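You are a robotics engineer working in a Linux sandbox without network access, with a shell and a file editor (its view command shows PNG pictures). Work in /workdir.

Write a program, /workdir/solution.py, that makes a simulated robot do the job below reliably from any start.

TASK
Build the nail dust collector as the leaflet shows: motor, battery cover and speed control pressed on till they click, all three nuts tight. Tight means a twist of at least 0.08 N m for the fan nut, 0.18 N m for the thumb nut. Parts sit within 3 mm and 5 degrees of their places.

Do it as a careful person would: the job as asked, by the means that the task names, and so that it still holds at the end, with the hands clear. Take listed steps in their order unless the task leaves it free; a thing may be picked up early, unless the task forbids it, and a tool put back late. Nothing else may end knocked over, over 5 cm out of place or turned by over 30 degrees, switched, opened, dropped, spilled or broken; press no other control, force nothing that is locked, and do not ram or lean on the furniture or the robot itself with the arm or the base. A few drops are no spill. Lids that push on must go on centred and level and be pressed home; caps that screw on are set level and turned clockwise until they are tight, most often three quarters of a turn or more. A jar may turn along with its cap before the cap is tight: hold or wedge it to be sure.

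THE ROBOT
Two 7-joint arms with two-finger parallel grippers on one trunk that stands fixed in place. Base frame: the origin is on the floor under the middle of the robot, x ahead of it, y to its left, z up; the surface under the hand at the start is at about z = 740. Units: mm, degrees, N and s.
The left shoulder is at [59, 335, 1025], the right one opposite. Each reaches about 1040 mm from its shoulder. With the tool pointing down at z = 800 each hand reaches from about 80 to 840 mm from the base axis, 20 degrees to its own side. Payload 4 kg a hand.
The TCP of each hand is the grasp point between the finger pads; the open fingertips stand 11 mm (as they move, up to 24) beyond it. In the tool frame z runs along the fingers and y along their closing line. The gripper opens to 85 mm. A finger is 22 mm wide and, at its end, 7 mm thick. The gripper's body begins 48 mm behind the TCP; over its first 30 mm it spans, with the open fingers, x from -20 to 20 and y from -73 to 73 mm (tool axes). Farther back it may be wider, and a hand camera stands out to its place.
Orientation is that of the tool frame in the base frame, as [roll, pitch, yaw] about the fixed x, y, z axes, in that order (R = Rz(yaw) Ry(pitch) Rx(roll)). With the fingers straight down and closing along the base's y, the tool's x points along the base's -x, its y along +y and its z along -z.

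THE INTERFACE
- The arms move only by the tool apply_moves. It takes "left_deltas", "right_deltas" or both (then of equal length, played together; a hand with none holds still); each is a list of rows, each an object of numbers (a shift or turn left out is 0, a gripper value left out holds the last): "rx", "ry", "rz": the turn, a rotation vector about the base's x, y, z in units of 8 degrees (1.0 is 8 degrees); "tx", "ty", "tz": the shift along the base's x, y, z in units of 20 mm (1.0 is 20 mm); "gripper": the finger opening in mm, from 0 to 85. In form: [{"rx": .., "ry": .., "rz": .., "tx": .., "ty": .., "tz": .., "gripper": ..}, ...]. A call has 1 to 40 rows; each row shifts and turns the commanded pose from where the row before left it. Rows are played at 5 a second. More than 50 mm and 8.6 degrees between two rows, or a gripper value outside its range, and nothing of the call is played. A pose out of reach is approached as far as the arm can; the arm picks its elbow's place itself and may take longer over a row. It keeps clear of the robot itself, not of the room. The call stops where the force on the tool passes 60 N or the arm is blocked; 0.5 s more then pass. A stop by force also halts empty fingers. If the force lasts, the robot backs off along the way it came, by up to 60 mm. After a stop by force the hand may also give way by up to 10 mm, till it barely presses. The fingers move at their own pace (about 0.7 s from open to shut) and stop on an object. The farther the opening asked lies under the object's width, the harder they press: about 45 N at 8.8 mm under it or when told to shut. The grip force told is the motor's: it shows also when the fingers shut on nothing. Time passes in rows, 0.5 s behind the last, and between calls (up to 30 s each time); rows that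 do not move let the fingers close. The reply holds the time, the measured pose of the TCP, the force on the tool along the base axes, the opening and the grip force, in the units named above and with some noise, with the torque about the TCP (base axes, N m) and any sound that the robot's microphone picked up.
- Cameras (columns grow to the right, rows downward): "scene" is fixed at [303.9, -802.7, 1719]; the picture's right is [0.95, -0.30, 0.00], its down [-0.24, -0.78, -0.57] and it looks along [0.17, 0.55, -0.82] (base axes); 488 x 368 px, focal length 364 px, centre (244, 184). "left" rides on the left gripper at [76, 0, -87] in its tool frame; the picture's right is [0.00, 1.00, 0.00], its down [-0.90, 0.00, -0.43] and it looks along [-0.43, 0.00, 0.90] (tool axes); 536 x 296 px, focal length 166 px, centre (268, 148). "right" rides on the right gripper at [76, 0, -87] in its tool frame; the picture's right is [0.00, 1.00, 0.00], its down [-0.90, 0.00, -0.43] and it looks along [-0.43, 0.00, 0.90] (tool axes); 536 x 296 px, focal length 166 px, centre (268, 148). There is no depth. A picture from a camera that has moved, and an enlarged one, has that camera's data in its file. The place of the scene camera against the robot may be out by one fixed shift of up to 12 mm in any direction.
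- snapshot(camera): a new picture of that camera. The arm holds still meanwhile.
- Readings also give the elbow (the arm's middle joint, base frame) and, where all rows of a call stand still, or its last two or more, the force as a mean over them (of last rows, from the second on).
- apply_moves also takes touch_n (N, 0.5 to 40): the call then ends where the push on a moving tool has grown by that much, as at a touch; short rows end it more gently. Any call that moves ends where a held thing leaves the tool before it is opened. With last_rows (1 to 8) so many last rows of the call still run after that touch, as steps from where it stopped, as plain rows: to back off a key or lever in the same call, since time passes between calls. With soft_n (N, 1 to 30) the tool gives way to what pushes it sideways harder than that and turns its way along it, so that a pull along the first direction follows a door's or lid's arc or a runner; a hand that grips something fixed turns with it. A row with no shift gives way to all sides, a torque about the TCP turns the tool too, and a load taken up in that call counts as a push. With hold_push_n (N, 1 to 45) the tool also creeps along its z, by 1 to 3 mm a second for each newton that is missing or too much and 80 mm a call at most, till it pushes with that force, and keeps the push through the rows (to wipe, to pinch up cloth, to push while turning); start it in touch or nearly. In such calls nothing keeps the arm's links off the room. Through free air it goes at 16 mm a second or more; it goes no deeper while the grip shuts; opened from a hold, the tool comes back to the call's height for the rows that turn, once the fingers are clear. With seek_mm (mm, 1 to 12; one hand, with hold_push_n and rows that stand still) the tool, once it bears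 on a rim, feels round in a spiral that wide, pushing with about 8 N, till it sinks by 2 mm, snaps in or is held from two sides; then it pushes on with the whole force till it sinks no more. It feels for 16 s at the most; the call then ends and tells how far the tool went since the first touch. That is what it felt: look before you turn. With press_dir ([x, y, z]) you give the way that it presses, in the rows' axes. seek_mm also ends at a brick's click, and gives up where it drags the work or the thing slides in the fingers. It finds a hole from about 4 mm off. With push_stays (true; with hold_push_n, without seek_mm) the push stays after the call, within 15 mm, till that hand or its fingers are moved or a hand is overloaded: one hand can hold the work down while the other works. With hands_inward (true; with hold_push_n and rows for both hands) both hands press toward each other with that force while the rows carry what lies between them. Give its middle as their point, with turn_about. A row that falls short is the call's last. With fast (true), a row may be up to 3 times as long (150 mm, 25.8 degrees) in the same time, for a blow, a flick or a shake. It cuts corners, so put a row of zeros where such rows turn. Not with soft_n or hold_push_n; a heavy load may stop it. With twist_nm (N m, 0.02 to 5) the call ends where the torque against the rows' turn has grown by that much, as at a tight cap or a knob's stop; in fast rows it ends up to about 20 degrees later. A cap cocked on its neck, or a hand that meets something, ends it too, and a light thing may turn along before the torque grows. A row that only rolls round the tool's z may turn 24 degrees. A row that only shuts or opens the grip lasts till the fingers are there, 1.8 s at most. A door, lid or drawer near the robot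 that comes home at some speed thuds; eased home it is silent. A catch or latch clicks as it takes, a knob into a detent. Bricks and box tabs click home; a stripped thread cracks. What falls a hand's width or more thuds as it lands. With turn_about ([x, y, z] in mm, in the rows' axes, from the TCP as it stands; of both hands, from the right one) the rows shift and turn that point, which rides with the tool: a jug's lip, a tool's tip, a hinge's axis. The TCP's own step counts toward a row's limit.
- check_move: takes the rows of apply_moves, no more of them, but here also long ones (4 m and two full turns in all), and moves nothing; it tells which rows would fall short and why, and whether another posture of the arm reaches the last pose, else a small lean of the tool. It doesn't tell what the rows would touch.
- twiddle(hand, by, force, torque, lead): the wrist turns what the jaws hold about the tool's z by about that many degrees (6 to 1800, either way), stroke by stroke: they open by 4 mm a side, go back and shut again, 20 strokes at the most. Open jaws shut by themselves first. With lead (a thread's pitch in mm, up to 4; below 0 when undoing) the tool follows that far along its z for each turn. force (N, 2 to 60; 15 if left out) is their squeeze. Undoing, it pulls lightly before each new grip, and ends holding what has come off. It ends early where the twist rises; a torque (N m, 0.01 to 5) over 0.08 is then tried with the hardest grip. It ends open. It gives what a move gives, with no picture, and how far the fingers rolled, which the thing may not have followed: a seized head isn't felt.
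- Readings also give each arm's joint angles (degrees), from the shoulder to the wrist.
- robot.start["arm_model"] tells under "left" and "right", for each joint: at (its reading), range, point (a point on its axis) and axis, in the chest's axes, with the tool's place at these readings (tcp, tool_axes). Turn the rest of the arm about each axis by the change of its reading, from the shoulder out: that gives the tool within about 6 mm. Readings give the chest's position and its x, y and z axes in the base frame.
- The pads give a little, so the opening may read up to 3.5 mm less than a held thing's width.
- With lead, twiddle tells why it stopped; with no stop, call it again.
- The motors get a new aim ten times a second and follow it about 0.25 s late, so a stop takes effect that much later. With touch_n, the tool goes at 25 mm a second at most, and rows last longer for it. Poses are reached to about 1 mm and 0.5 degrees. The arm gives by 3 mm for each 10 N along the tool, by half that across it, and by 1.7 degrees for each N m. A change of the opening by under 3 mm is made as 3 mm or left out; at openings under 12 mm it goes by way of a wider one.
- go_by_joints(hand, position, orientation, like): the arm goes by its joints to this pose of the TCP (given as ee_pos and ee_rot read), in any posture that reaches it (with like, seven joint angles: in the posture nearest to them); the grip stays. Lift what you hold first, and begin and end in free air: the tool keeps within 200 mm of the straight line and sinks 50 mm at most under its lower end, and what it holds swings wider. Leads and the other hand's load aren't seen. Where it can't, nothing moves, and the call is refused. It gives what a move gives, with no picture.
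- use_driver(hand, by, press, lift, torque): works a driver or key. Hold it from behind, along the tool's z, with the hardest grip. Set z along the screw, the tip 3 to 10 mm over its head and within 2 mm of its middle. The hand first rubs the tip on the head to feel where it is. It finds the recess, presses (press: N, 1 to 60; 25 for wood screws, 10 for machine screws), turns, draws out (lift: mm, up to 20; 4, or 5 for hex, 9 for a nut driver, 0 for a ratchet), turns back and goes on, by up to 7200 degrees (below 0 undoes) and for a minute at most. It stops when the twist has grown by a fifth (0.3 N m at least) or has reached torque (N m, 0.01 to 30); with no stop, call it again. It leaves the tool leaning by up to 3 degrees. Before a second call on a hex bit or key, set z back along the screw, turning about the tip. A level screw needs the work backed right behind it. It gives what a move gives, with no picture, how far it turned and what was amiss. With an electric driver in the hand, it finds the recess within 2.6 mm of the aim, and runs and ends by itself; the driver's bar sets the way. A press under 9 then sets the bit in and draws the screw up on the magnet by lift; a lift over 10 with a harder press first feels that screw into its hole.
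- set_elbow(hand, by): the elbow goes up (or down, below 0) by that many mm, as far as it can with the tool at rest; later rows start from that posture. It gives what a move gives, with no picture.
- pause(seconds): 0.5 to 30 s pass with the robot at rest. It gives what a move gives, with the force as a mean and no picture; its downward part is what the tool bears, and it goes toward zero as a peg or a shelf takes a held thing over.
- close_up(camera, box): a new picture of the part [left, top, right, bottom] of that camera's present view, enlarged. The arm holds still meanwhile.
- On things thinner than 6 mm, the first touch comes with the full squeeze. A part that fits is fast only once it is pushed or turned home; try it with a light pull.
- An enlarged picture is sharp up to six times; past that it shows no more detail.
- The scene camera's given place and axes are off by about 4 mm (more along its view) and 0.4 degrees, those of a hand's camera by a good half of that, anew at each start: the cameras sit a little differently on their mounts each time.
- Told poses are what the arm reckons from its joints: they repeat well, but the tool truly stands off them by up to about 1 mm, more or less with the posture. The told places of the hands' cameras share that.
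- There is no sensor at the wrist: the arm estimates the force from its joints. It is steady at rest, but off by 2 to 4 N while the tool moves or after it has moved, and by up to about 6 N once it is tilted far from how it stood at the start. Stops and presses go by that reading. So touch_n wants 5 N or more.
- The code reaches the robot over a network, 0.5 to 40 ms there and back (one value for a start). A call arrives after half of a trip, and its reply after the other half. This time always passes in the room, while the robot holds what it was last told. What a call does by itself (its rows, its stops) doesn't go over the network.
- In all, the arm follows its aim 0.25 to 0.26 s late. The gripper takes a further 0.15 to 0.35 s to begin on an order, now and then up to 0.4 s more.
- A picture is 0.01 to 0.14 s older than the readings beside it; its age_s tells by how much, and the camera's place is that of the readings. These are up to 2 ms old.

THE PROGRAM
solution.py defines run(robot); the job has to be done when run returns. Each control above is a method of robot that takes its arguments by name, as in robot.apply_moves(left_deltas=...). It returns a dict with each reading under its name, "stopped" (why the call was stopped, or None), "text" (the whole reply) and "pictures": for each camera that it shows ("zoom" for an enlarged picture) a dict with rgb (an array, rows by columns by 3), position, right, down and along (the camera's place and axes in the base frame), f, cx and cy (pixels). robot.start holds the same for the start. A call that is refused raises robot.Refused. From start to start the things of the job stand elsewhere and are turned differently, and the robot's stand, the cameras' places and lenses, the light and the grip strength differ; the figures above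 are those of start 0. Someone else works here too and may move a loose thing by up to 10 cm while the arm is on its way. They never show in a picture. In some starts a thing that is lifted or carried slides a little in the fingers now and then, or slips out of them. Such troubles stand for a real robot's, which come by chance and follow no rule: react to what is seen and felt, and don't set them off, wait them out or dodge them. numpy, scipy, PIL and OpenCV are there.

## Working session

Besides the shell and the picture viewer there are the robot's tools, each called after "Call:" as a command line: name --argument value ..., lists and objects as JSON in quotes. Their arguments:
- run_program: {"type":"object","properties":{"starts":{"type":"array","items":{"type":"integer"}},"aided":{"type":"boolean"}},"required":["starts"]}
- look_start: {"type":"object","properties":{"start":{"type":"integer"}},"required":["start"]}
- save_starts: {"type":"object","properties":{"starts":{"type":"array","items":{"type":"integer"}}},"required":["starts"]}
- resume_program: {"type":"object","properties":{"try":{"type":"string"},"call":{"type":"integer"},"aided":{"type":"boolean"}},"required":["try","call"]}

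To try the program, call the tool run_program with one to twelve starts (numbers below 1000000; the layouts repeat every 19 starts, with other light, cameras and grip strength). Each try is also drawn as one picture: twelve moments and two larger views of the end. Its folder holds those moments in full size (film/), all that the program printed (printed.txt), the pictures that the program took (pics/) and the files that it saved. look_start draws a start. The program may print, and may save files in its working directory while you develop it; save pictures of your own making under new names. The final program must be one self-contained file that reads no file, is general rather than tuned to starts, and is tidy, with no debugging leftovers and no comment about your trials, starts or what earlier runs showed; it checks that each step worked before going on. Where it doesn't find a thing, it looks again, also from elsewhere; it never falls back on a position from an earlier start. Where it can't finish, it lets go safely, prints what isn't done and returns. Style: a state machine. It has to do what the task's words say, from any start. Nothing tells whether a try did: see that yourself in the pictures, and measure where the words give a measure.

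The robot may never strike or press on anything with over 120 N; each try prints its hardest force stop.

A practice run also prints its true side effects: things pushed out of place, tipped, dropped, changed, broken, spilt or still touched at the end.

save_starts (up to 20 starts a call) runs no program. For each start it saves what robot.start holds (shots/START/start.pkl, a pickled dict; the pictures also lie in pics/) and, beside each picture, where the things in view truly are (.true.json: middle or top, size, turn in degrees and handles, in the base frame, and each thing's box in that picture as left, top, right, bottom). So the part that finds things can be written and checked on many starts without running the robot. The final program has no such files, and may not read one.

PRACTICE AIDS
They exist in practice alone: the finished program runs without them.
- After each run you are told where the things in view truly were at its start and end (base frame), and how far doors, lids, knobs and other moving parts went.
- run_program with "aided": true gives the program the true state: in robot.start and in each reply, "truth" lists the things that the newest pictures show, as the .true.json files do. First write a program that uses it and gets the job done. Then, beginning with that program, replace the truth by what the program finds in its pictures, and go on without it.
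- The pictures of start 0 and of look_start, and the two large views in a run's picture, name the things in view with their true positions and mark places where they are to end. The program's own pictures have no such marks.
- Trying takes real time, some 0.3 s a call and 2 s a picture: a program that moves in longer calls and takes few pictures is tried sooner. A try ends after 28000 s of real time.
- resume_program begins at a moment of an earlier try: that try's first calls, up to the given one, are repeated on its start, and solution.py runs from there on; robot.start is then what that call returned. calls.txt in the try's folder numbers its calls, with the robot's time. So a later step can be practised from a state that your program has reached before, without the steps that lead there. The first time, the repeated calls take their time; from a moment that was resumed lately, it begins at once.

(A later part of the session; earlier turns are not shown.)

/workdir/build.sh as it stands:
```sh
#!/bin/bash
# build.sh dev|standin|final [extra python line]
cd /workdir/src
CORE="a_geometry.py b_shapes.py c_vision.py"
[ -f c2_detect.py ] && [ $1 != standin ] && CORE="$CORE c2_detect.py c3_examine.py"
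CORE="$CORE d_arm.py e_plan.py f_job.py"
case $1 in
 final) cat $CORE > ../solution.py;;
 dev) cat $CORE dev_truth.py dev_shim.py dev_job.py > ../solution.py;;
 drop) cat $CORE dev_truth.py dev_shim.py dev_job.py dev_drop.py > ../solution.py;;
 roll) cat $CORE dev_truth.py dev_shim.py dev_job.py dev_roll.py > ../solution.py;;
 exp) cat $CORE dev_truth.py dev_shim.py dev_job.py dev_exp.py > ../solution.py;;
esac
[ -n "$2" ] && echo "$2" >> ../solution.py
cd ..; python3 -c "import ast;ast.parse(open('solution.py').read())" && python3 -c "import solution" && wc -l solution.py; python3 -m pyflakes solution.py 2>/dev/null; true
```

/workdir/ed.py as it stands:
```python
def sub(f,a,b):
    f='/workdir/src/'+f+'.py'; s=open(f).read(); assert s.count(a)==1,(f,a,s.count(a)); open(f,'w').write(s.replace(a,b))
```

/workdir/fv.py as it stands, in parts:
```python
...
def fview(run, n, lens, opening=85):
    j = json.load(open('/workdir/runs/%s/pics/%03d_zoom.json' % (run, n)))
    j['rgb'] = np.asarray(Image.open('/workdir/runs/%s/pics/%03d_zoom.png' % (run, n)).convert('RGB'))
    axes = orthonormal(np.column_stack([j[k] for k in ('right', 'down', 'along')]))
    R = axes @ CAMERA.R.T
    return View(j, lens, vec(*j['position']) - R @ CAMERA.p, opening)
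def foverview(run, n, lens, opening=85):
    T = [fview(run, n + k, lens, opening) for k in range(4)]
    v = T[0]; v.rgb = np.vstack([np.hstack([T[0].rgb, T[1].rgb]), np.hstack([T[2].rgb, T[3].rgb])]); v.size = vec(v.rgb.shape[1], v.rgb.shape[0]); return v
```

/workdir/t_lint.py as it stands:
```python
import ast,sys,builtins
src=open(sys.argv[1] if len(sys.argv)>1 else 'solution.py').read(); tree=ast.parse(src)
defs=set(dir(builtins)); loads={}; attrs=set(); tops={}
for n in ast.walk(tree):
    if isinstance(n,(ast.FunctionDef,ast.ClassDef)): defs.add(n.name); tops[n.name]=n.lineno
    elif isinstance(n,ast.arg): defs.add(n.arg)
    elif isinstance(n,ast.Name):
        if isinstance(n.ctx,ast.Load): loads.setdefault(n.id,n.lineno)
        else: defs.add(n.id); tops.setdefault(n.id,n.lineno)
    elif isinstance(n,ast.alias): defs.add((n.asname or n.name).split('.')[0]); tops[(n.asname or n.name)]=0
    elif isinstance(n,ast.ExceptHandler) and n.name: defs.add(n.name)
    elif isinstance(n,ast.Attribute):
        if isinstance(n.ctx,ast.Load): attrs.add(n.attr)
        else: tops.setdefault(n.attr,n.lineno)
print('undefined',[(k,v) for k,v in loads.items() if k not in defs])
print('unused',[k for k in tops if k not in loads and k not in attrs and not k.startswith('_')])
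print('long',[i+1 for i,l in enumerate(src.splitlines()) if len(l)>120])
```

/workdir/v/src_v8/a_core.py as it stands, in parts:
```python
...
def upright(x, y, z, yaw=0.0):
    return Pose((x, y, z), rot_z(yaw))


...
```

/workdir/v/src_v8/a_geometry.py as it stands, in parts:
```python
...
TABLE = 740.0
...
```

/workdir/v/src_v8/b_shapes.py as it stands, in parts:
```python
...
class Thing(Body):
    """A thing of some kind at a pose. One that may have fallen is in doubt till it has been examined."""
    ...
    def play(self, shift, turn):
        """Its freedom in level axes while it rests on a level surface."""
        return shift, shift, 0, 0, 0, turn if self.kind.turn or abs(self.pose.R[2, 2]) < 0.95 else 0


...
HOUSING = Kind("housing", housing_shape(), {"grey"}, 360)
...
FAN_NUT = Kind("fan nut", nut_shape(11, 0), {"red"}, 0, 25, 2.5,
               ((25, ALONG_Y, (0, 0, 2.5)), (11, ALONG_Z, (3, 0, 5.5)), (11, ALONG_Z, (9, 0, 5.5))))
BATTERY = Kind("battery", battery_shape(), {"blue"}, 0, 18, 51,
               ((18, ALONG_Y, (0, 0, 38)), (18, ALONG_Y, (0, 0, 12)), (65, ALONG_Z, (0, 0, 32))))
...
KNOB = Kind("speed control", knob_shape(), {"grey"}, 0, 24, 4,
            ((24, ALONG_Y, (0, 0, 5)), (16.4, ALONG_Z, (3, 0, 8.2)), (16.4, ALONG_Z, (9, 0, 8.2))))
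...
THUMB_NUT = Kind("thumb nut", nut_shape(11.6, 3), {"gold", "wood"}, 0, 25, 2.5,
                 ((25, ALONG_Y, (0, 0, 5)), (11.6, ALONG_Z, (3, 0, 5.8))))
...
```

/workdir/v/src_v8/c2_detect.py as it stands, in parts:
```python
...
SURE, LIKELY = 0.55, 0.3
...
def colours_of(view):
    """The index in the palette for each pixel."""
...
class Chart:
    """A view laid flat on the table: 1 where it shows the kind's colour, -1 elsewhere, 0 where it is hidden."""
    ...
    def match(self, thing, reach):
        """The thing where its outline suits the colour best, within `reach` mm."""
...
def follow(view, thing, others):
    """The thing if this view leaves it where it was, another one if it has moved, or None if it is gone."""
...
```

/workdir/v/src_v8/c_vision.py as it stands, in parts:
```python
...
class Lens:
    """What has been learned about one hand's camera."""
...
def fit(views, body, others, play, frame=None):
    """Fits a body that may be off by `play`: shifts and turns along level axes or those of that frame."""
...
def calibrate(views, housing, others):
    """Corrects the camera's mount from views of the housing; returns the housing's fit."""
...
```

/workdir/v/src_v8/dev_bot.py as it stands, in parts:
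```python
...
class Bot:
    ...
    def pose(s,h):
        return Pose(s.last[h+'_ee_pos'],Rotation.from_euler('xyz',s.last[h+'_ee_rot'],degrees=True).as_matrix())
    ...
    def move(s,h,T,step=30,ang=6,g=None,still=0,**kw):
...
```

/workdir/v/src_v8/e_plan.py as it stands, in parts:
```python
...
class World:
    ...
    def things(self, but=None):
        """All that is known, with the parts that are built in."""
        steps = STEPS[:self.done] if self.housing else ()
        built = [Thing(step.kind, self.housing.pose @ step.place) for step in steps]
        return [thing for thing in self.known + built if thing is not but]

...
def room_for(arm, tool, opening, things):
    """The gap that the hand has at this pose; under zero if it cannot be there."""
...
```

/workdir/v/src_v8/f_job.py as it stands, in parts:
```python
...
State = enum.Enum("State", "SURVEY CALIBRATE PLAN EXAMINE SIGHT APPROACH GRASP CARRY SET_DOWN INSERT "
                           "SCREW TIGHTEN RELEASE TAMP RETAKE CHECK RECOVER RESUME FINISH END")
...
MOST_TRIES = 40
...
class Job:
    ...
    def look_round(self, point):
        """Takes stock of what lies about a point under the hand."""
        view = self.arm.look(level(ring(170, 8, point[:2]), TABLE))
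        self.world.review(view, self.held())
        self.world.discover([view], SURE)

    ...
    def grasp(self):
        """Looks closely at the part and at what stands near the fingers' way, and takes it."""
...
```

View /workdir/runs/055_start103/film.png

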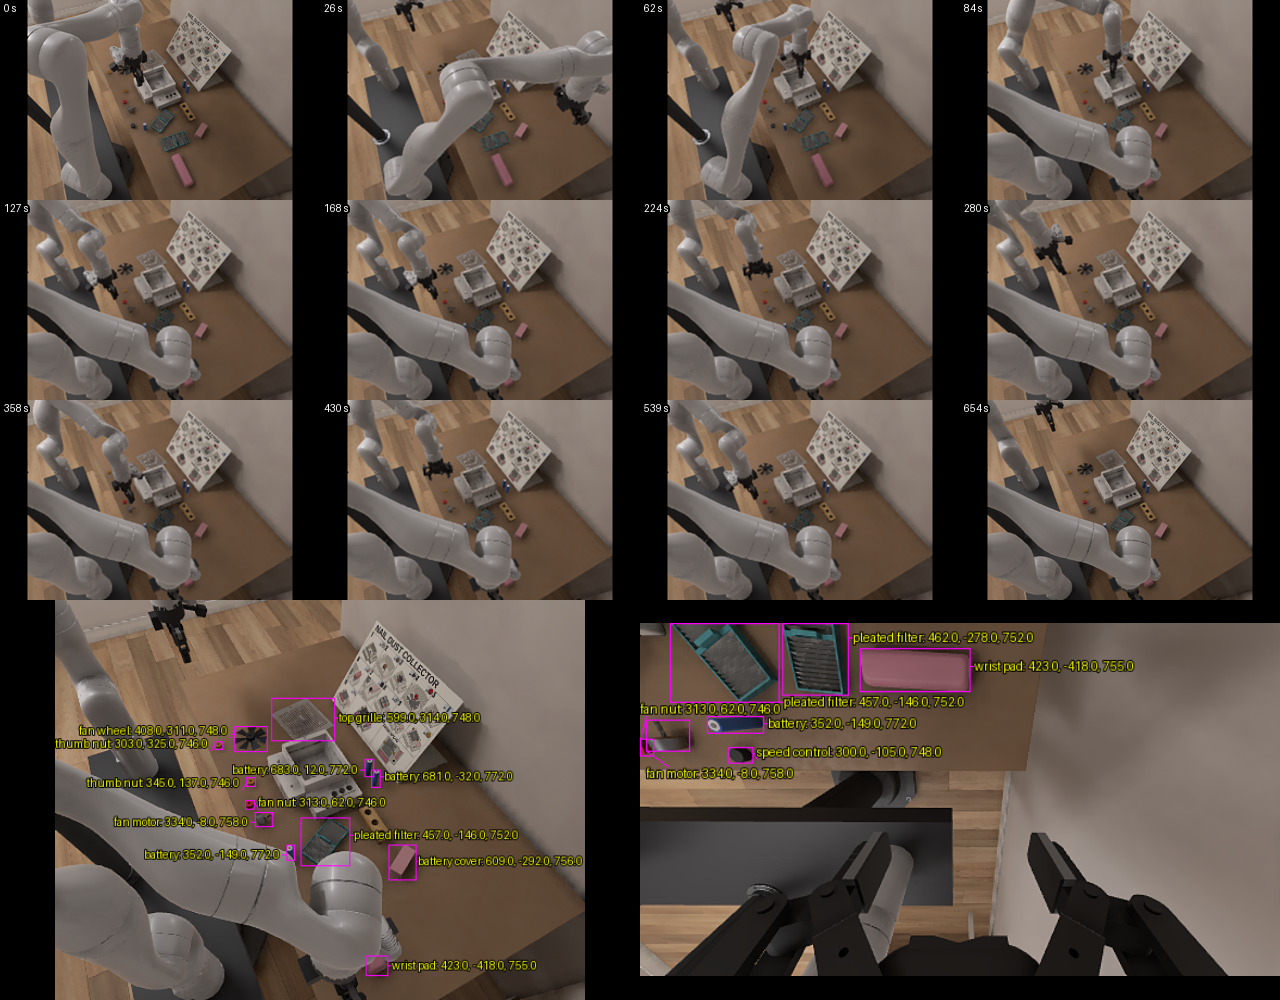

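```bash
cd /workdir; sed -n 40,60p runs/055_start103/calls.txt | awk '{print $1,$2,$4}' | tr '\n' ';'; python3 pm.py 055_start103 48 96 4 0.6; cat src/c2_detect.py; cat fv.py
```

```text
40 75.8 go_by_joints;41 76.9 apply_moves;42 77.0 close_up;43 83.8 go_by_joints;44 84.9 apply_moves;45 84.9 close_up;46 91.7 go_by_joints;47 92.8 apply_moves;48 92.8 close_up;49 110.4 go_by_joints;50 111.5 apply_moves;51 111.5 close_up;52 114.5 go_by_joints;53 115.6 apply_moves;54 115.6 close_up;55 115.6 close_up;56 115.7 close_up;57 115.7 close_up;58 117.3 apply_moves;59 126.9 go_by_joints;60 128.1 apply_moves;(1284, 708) 16


# ----------------------------------------------------------------------------
# Finding things by their colour and outline
# ----------------------------------------------------------------------------

# Hues as log(red / green) and log(green / blue), counted from the table's.
PALETTE = {"table": (0, 0), "grey": (-0.18, -0.21), "wood": (0.01, 0.15), "gold": (0.08, 0.47),
           "red": (0.75, -0.27), "pink": (0.15, -0.27), "blue": (-0.40, -0.52), "teal": (-0.52, -0.21)}
CHART_CORNER, CHART_SIZE = vec(150, -850), vec(950, 1550)
SURE, LIKELY = 0.55, 0.3


def colours_of(view):
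    """The index in the palette for each pixel."""
    hues = -np.diff(np.log(view.smooth + 6), axis=2)
    if view.lens.table_hue is None:
        spots = level(vec(*itertools.product(range(300, 850, 10), range(-550, 400, 10))), TABLE)
        seen = sample(hues, view.project(spots[view.sees(spots, [])]))
        warm = np.linalg.norm(seen - np.percentile(seen, 70, axis=0), axis=1) < 0.1
        view.lens.table_hue = np.median(seen[warm], 0)
    hues -= view.lens.table_hue
    return np.argmin([np.sum((hues - hue) ** 2, 2) for hue in PALETTE.values()], 0).astype(np.uint8)


@dataclass
class Match:
    """A thing, the share of its outline that is in view and the share that parts its colour from others."""
    thing: Thing
    score: float = 0.0
    seen: float = 0.0


class Chart:
    """A view laid flat on the table: 1 where it shows the kind's colour, -1 elsewhere, 0 where it is hidden."""

    def __init__(self, view, kind, others, coarsest=5.0):
        self.kind, self.eye = kind, view.camera.p
        self.cell = float(np.clip(kind.shape.radius / 30, 1.3, coarsest))
        lens = vec((view.f, 0, view.centre[0]), (0, view.f, view.centre[1]), (0, 0, 1))
        cells = np.column_stack([(self.cell, 0, 0), (0, self.cell, 0), vec(*CHART_CORNER, TABLE) - self.eye])
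        signs = np.float32([1 if name in kind.colours else -1 for name in PALETTE])[colours_of(view)]
        self.signs = cv2.warpPerspective(signs, lens @ view.camera.R.T @ cells,
                                         (CHART_SIZE / self.cell).astype(int), flags=cv2.WARP_INVERSE_MAP)
        alike = [other for other in others if kind.colours & (other.kind.colours | {"grey"})]
        self.signs[grown(self.shadow(view.hand, *alike), 3 / self.cell) > 0] = 0
        self.signs[(self.shadow(*others) > 0) & (self.signs < 0)] = 0

    def flat(self, points):
        """Where on the table these points are seen."""
        rays = points - self.eye
        return self.eye[:2] + rays[..., :2] * (self.eye[2] - TABLE) / np.maximum(-rays[..., 2:], 5)

    def shadow(self, *bodies):
        """The cells that these bodies cover as seen from the camera."""
        mask = np.zeros(self.signs.shape, np.uint8)
        for body in bodies:
            for corners in body.shape.opaque_corners:
                flat = self.flat(body.pose(corners))
                outline = cv2.convexHull(np.rint((flat - CHART_CORNER) / self.cell * 8).astype(np.int32))
                cv2.fillConvexPoly(mask, outline, 1, shift=3)
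        return mask

    def foreshortening(self, thing):
        return 1 - (thing.top - TABLE) / 2 / (self.eye[2] - TABLE)

    def match(self, thing, reach):
        """The thing where its outline suits the colour best, within `reach` mm."""
        mask, r = self.shadow(thing), math.ceil(reach / self.cell)
        x, y, width, height = cv2.boundingRect(mask)
        if min(width, height) < 3:
            return Match(thing)
        inner = np.pad(mask[y:y + height, x:x + width], 4)
        inner, outer = inner - grown(inner, -3), grown(inner, 3) - inner
        weights = (inner / inner.sum() - outer / outer.sum()).astype(np.float32) / 2
        signs = cv2.warpAffine(self.signs, vec((1, 0, r + 4 - x), (0, 1, r + 4 - y)),
                               (width + 2 * r + 8, height + 2 * r + 8), flags=cv2.INTER_NEAREST)
        _, score, _, (i, j) = cv2.minMaxLoc(cv2.matchTemplate(signs, weights, cv2.TM_CCORR))
        seen = np.abs(weights * signs[j:j + height + 8, i:i + width + 8]).sum()
        shift = vec(i - r, j - r, 0) * self.cell * self.foreshortening(thing)
        return Match(Thing(thing.kind, thing.pose.shifted(shift)), score, float(seen))

    def patches(self):
        """The middles and reaches of the patches of colour that are of about the kind's size."""
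        _, _, boxes, middles = cv2.connectedComponentsWithStats((cv2.blur(self.signs, (3, 3)) > 0.2).astype(np.uint8))
        across = np.ptp(self.kind.shape.cloud, axis=0)
        for box, middle in zip(boxes[1:], middles[1:]):
            size = box[2:4].max() * self.cell
            if box[4] * self.cell ** 2 > across[0] * across[1] / 8 and size < 3 * across.max() + 150:
                yield CHART_CORNER + middle * self.cell, size / 2

    def candidates(self):
        """The best match on each patch for each way in which the kind may rest."""
        kind, step = self.kind, math.degrees(3 * self.cell / self.kind.shape.radius)
        for (middle, reach), attitude in itertools.product(self.patches(), kind.attitudes):
            period = (kind.turn if attitude[2, 2] > 0.5 else 360) or 1
            poses = [resting(kind, rot_z(yaw) @ attitude) for yaw in np.arange(-period / 2, period / 2, step)]
            spot = self.eye[:2] + (middle - self.eye[:2]) * self.foreshortening(Thing(kind, poses[0]))
            for _ in range(4):
                best, pose = max(((self.match(Thing(kind, pose.shifted(vec(*spot, 0))), reach), pose)
                                  for pose in poses), key=lambda pair: pair[0].score)
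                spot, before = (best.thing.pose.p - pose.p)[:2], spot
                reach = norm(spot - before)
                if reach < 4 * self.cell or best.score < 0.25 * best.seen:
                    break
            yield best


def grown(mask, cells):
    """The mask grown by that many cells, or shrunk if they are below zero."""
    disc = cv2.getStructuringElement(cv2.MORPH_ELLIPSE, (2 * round(abs(cells)) + 1,) * 2)
    return (cv2.dilate if cells > 0 else cv2.erode)(mask, disc)


def resting(kind, R):
    """The pose of a thing that is turned so and rests on the table, its middle over the origin."""
    cloud = kind.shape.cloud @ R.T
    return Pose((*-(cloud.min(0) + cloud.max(0))[:2] / 2, TABLE - cloud[:, 2].min()), R)


def detect(views, kind, others, least_support):
    """The best match for a thing of this kind that its edges and the other views bear out, or None."""
    charts, best, best_merit = [Chart(view, kind, others) for view in views], None, 0.03
    for view, chart in zip(views, charts):
        for match in chart.candidates():
            if match.score < 0.3 * match.seen:
                continue
            thing, cell = match.thing, chart.cell
            edges = fit([view], thing, others, thing.play(1.5 * cell + 1, math.degrees(2 * cell / kind.shape.radius)))
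            thing.pose = edges.pose
            if edges.support < least_support or edges.seen < 0.35 or thing.gap(others) < -6:
                continue
            evidence = sum(m.score - 0.2 * m.seen for m in (other.match(thing, 7) for other in charts))
            merit = evidence * edges.support * edges.seen * (0.6 if kind is BATTERY and thing.pose.tilt > 45 else 1)
            if merit > best_merit:
                best, best_merit = match, merit
    return best


def suspect(views, kind, others, area):
    """A thing of this kind at the likeliest patch of its colour, on what lies behind that patch, or None."""
    matches = [(match.score - max(beyond - 30, 0) / 400, match.thing, view.camera.p)
               for view in views for match in Chart(view, kind, others).candidates()
               if match.score > 0.2 and (beyond := outside(area, match.thing.pose.p[:2])) < 200]
    if not matches:
        return None
    _, thing, eye = max(matches, key=lambda match: match[0])
    ray = np.linspace(eye, thing.middle, 100)
    met = np.any([other.shape.distance(other.pose.inverse()(ray)) < 3 for other in others], 0)
    return Thing(kind, thing.pose.shifted(ray[np.argmax(met) - 1] - thing.middle))


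def outside(area, points):
    """How far the points are outside of a convex area."""
    return (points @ area.equations[:, :2].T + area.equations[:, 2]).max(-1)


def follow(view, thing, others):
    """The thing if this view leaves it where it was, another one if it has moved, or None if it is gone."""
    here = Chart(view, thing.kind, others).match(thing, 5)
    if here.seen < 0.5 or here.score > 0.7 * here.seen:
        return thing
    found = detect([view], thing.kind, others, SURE)
    if found and found.score > here.score + 0.1:
        moved = thing.shape.distance(thing.pose.inverse()(found.thing.cloud)).max()
        return found.thing if moved > 5 else thing
    return thing if here.score > 0.15 * here.seen else None


def shows_minus(view, battery):
    """Whether the end taken for the battery's top is its minus pole, which is as blue as its sleeve."""
    face = battery.pose(level(np.vstack([ring(3, 8), ring(5, 12)]), 64))
    facing = unit(view.camera.p - face[0]) @ battery.pose.R[:, 2] > 0.25
    blue = np.float32(colours_of(view) == list(PALETTE).index("blue"))
    return facing and view.sees(face, []).all() and sample(blue, view.project(face)).mean() > 0.6
"""views from the pictures of a final-build run"""
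from dv import *
from PIL import Image
def fview(run, n, lens, opening=85):
    j = json.load(open('/workdir/runs/%s/pics/%03d_zoom.json' % (run, n)))
    j['rgb'] = np.asarray(Image.open('/workdir/runs/%s/pics/%03d_zoom.png' % (run, n)).convert('RGB'))
    axes = orthonormal(np.column_stack([j[k] for k in ('right', 'down', 'along')]))
    R = axes @ CAMERA.R.T
    return View(j, lens, vec(*j['position']) - R @ CAMERA.p, opening)
def foverview(run, n, lens, opening=85):
    T = [fview(run, n + k, lens, opening) for k in range(4)]
    v = T[0]; v.rgb = np.vstack([np.hstack([T[0].rgb, T[1].rgb]), np.hstack([T[2].rgb, T[3].rgb])]); v.size = vec(v.rgb.shape[1], v.rgb.shape[0]); return v
```

View /workdir/v/a.png

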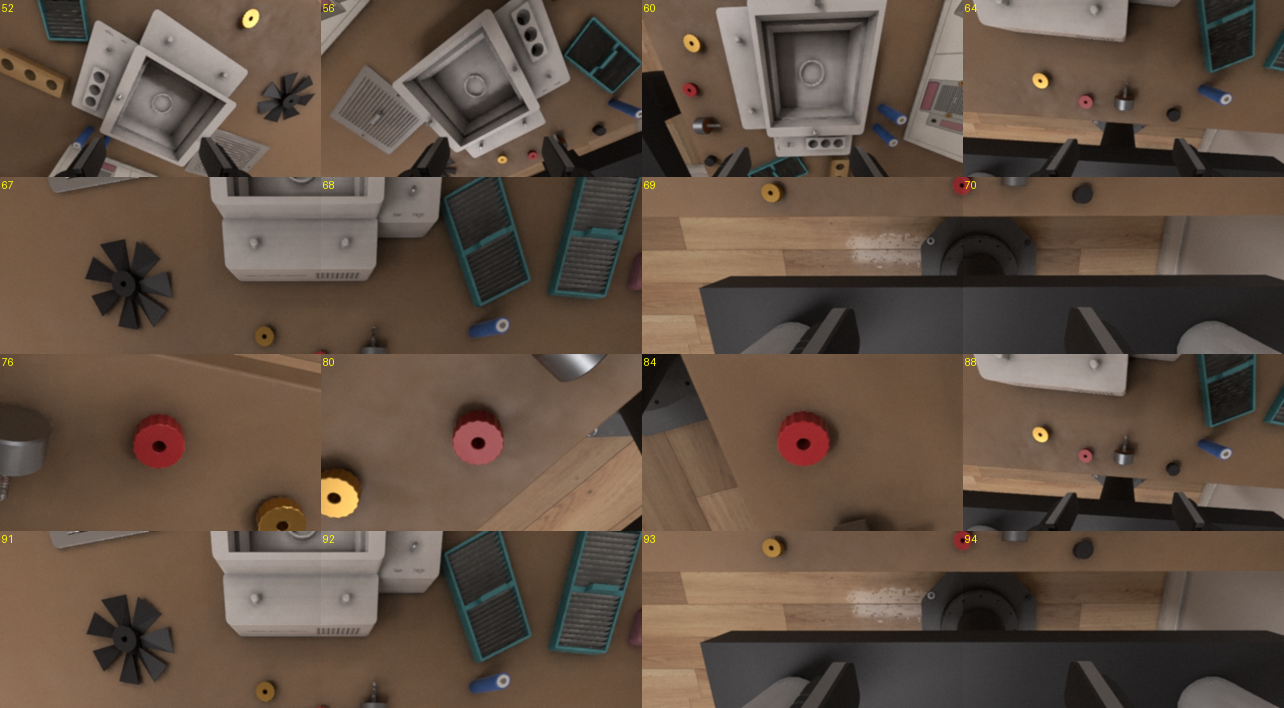

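```bash
cd /workdir; python3 - <<'E'
from ed import sub
sub('c2_detect', '''    return thing if here.score > 0.15 * here.seen else None
''', '''    return thing if here.score > 0.15 * here.seen or outline_stays(view, thing, others) else None


def outline_stays(view, thing, others):
    """Whether the thing's edges are still in their place; glare or shadow may take its colour away."""
    return fit([view], thing, others, thing.play(3, 4)).support > SURE
''')
sub('f_job', '''        self.look_round(part.pose.p)
        return State.GRASP if set(self.world.known) == before else State.PLAN
''', '''        self.look_round(part.pose.p)
        now = set(self.world.known)
        return State.GRASP if now == before or part in now and self.tries > MOST_TRIES // 3 else self.think_again()
''')
sub('f_job', '''        if room_for(arm, tool, grasp.opening, world.things(but=part)) < part.least_room - 1.5:
            return State.PLAN
''', '''        if room_for(arm, tool, grasp.opening, world.things(but=part)) < part.least_room - 1.5:
            return self.think_again()
''')
sub('f_job', '''                elif self.move:
                    self.move.arm.failed.append((self.move.part.pose @ self.move.grasp).R)
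''', '''                elif self.move:
                    self.think_again()
''')
sub('f_job', '''    def put_back(self):
''', '''    def think_again(self):
        """Has the next plan rather come at the part from another side."""
        self.move.arm.failed.append((self.move.part.pose @ self.move.grasp).R)
        return State.PLAN

    def put_back(self):
''')
E
./build.sh dev "DEV.update(limit=4500)"; head -30 dv.py; sed -n 1,75p src/c_vision.py
```

```text
2495 solution.py
import sys, pickle, glob, json, time, numpy as np, cv2
from mont import mont
for _f in ('a_geometry','b_shapes','c_vision'):
    exec(compile(open(f'/workdir/src/{_f}.py').read(),_f,'exec'))
import os
if os.path.exists('/workdir/src/c2_detect.py'): exec(compile(open('/workdir/src/c2_detect.py').read(),'c2','exec'))
exec(compile(open('/workdir/src/c3_examine.py').read(),'c3','exec'))
np.set_printoptions(precision=2,suppress=True,linewidth=170)
exec(open('/workdir/src/dev_truth.py').read())
def load(run):
    S=pickle.load(open(f'/workdir/runs/{run}/shots.pkl','rb'))
    L={'left':Lens(),'right':Lens()}
    S=[s for s in S if s['hand']!='scene']
    for s in S: s['v']=View(s['pic'],L[s['hand']],s['pos'],s['width'])
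    return S,L
def draw(v,body,others=(),scale=2,im=None,reach=.8):
    if im is None: im=cv2.resize(v.rgb,None,fx=scale,fy=scale,interpolation=cv2.INTER_CUBIC)
    f=Profiles(v,body,others,2)
    if len(f.points):
        o,c=f.nearest(reach)
        for p,oo,cc in zip((v.project(f.points)+.5)*scale-.5,o,c):
            cv2.circle(im,tuple(np.round(p*8).astype(int).tolist()),9,(0,255,0) if cc>.5 and abs(oo)<max(.6,f.pixel) else (255,0,0) if cc>.5 else (0,128,255),-1,cv2.LINE_AA,3)
    return im
def text(im,t):
    cv2.putText(im,t,(4,18),0,.6,(255,255,0),1,cv2.LINE_AA); return im
def loads(run,own=True):
    S=[]; L={'left':Lens(),'right':Lens()}
    with open(f'/workdir/runs/{run}/shots.pks','rb') as f:
        while True:
            try: s=pickle.load(f)


# ----------------------------------------------------------------------------
# Pictures
# ----------------------------------------------------------------------------

CAMERA = Pose((76, 0, -87), rot_y(-25.47) @ rot_z(90))
CAMERA_F, CAMERA_SIZE = 166.3, vec(536, 296)


def sample(image, pixels):
    """Bilinear look-up at an array of pixel positions."""
    flat = pixels.reshape(-1, 2).astype(np.float32)
    padded = np.zeros((len(flat) // 512 + 1, 512, 2), np.float32)
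    padded.reshape(-1, 2)[:len(flat)] = flat
    values = cv2.remap(image, padded, None, cv2.INTER_LINEAR, borderMode=cv2.BORDER_REPLICATE)
    return values.reshape(-1, *image.shape[2:])[:len(flat)].reshape(*pixels.shape[:-1], *image.shape[2:])


@dataclass(eq=False)
class Lens:
    """What has been learned about one hand's camera."""
    mount: Pose = CAMERA
    table_hue: np.ndarray = None


class View:
    """A picture by a hand's camera, with the pose of that hand."""

    def __init__(self, picture, lens, position, opening):
        axes = orthonormal(np.column_stack([picture[key] for key in ("right", "down", "along")]))
        self.tool = Pose(position, axes @ CAMERA.R.T)
        self.hand = Body(hand_shape(round(opening)), self.tool)
        self.lens = lens
        self.rgb = np.asarray(picture["rgb"])
        self.f = float(picture["f"])
        self.centre = vec(picture["cx"], picture["cy"]) - 0.5
        self.size = vec(self.rgb.shape[1], self.rgb.shape[0])

    def smooth(self):
        return cv2.GaussianBlur(self.rgb.astype(np.float32), (0, 0), 0.9)

    @property
    def camera(self):
        return self.tool @ self.lens.mount

    def project(self, points):
        local = self.camera.inverse()(points)
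        return self.centre + self.f * local[..., :2] / np.maximum(local[..., 2:], 1.0)

    def rays(self, pixels):
        flat = (pixels - self.centre) / self.f
        return np.concatenate([flat, np.ones_like(flat[..., :1])], -1) @ self.camera.R.T

    def inside(self, pixels, margin=0.0):
        return np.all((pixels >= margin) & (pixels <= self.size - 1 - margin), -1)

    def scale(self, point):
        """Pixels to a millimetre at that point."""
        return self.f / max(self.camera.inverse()(point)[2], 20.0)

    def sees(self, points, bodies):
        """Which points are in the picture and hidden neither by the hand nor by those bodies."""
        seen, eye = self.inside(self.project(points), 3), self.camera.p
        for body in (self.hand, *bodies):
            if seen.any() and body.could_hide(points[seen], eye):
                seen[seen] = ~body.hides(points[seen], eye, 1.0)
        return seen


# ----------------------------------------------------------------------------
# Fitting a model to the edges in pictures
# ----------------------------------------------------------------------------
```

```bash
cd /workdir; cat > t_103.py <<'E'
from fv import *
run = '055_start103'; lens = Lens()
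def th(kind, x, y, yaw=0): return Thing(kind, upright(x, y, TABLE, yaw))
H = th(HOUSING, 540, 84)
vs = [fview(run, n, lens) for n in (52, 56, 60)]
f = calibrate(vs, H, []); H.pose = f.pose; print('calib', f.support, f.pose.p)
ov = foverview(run, 19 if 0 else 67, lens); colours_of(ov)
nut = th(FAN_NUT, 313, 62); others = [H, th(THUMB_NUT, 345, 137)]
for n in (64, 88):
    v = fview(run, n, lens)
    here = Chart(v, FAN_NUT, others).match(nut, 5); e = fit([v], nut, others, nut.play(3, 4))
    print(n, 'colour %.2f/%.2f edges %.2f seen %.2f' % (here.score, here.seen, e.support, e.seen), 'kept' if follow(v, nut, others) is nut else 'lost')
    for kind in (FAN_NUT, THUMB_NUT, KNOB, BATTERY):
        S = [fit([v], t, others, t.play(3, 4)).support for t in (th(kind, x, y) for x in (290, 310, 330, 350, 370) for y in (-70, 30, 100, 180, 220))]
        print('   absent', kind.name, 'max %.2f' % max(S))
E
python3 t_103.py
```

```text
calib 0.7015410242821092 [540.36  85.41 740.  ]
64 colour 0.09/1.00 edges 0.76 seen 0.74 kept
   absent fan nut max 0.14
   absent thumb nut max 0.13
   absent speed control max 0.10
   absent battery max 0.23
88 colour 0.11/1.00 edges 0.80 seen 0.74 kept
   absent fan nut max 0.15
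   absent thumb nut max 0.14
   absent speed control max 0.10
   absent battery max 0.26
```

```bash
cd /workdir; cp -r src v/src_v9; ./build.sh final; python3 t_lint.py; cp solution.py v/solution_056.py
```

```text
2315 solution.py
undefined []
unused ['survey', 'examine', 'approach', 'carry', 'set_down', 'insert', 'screw', 'tighten', 'release', 'tamp', 'retake', 'check', 'recover', 'resume', 'finish']
long []
```

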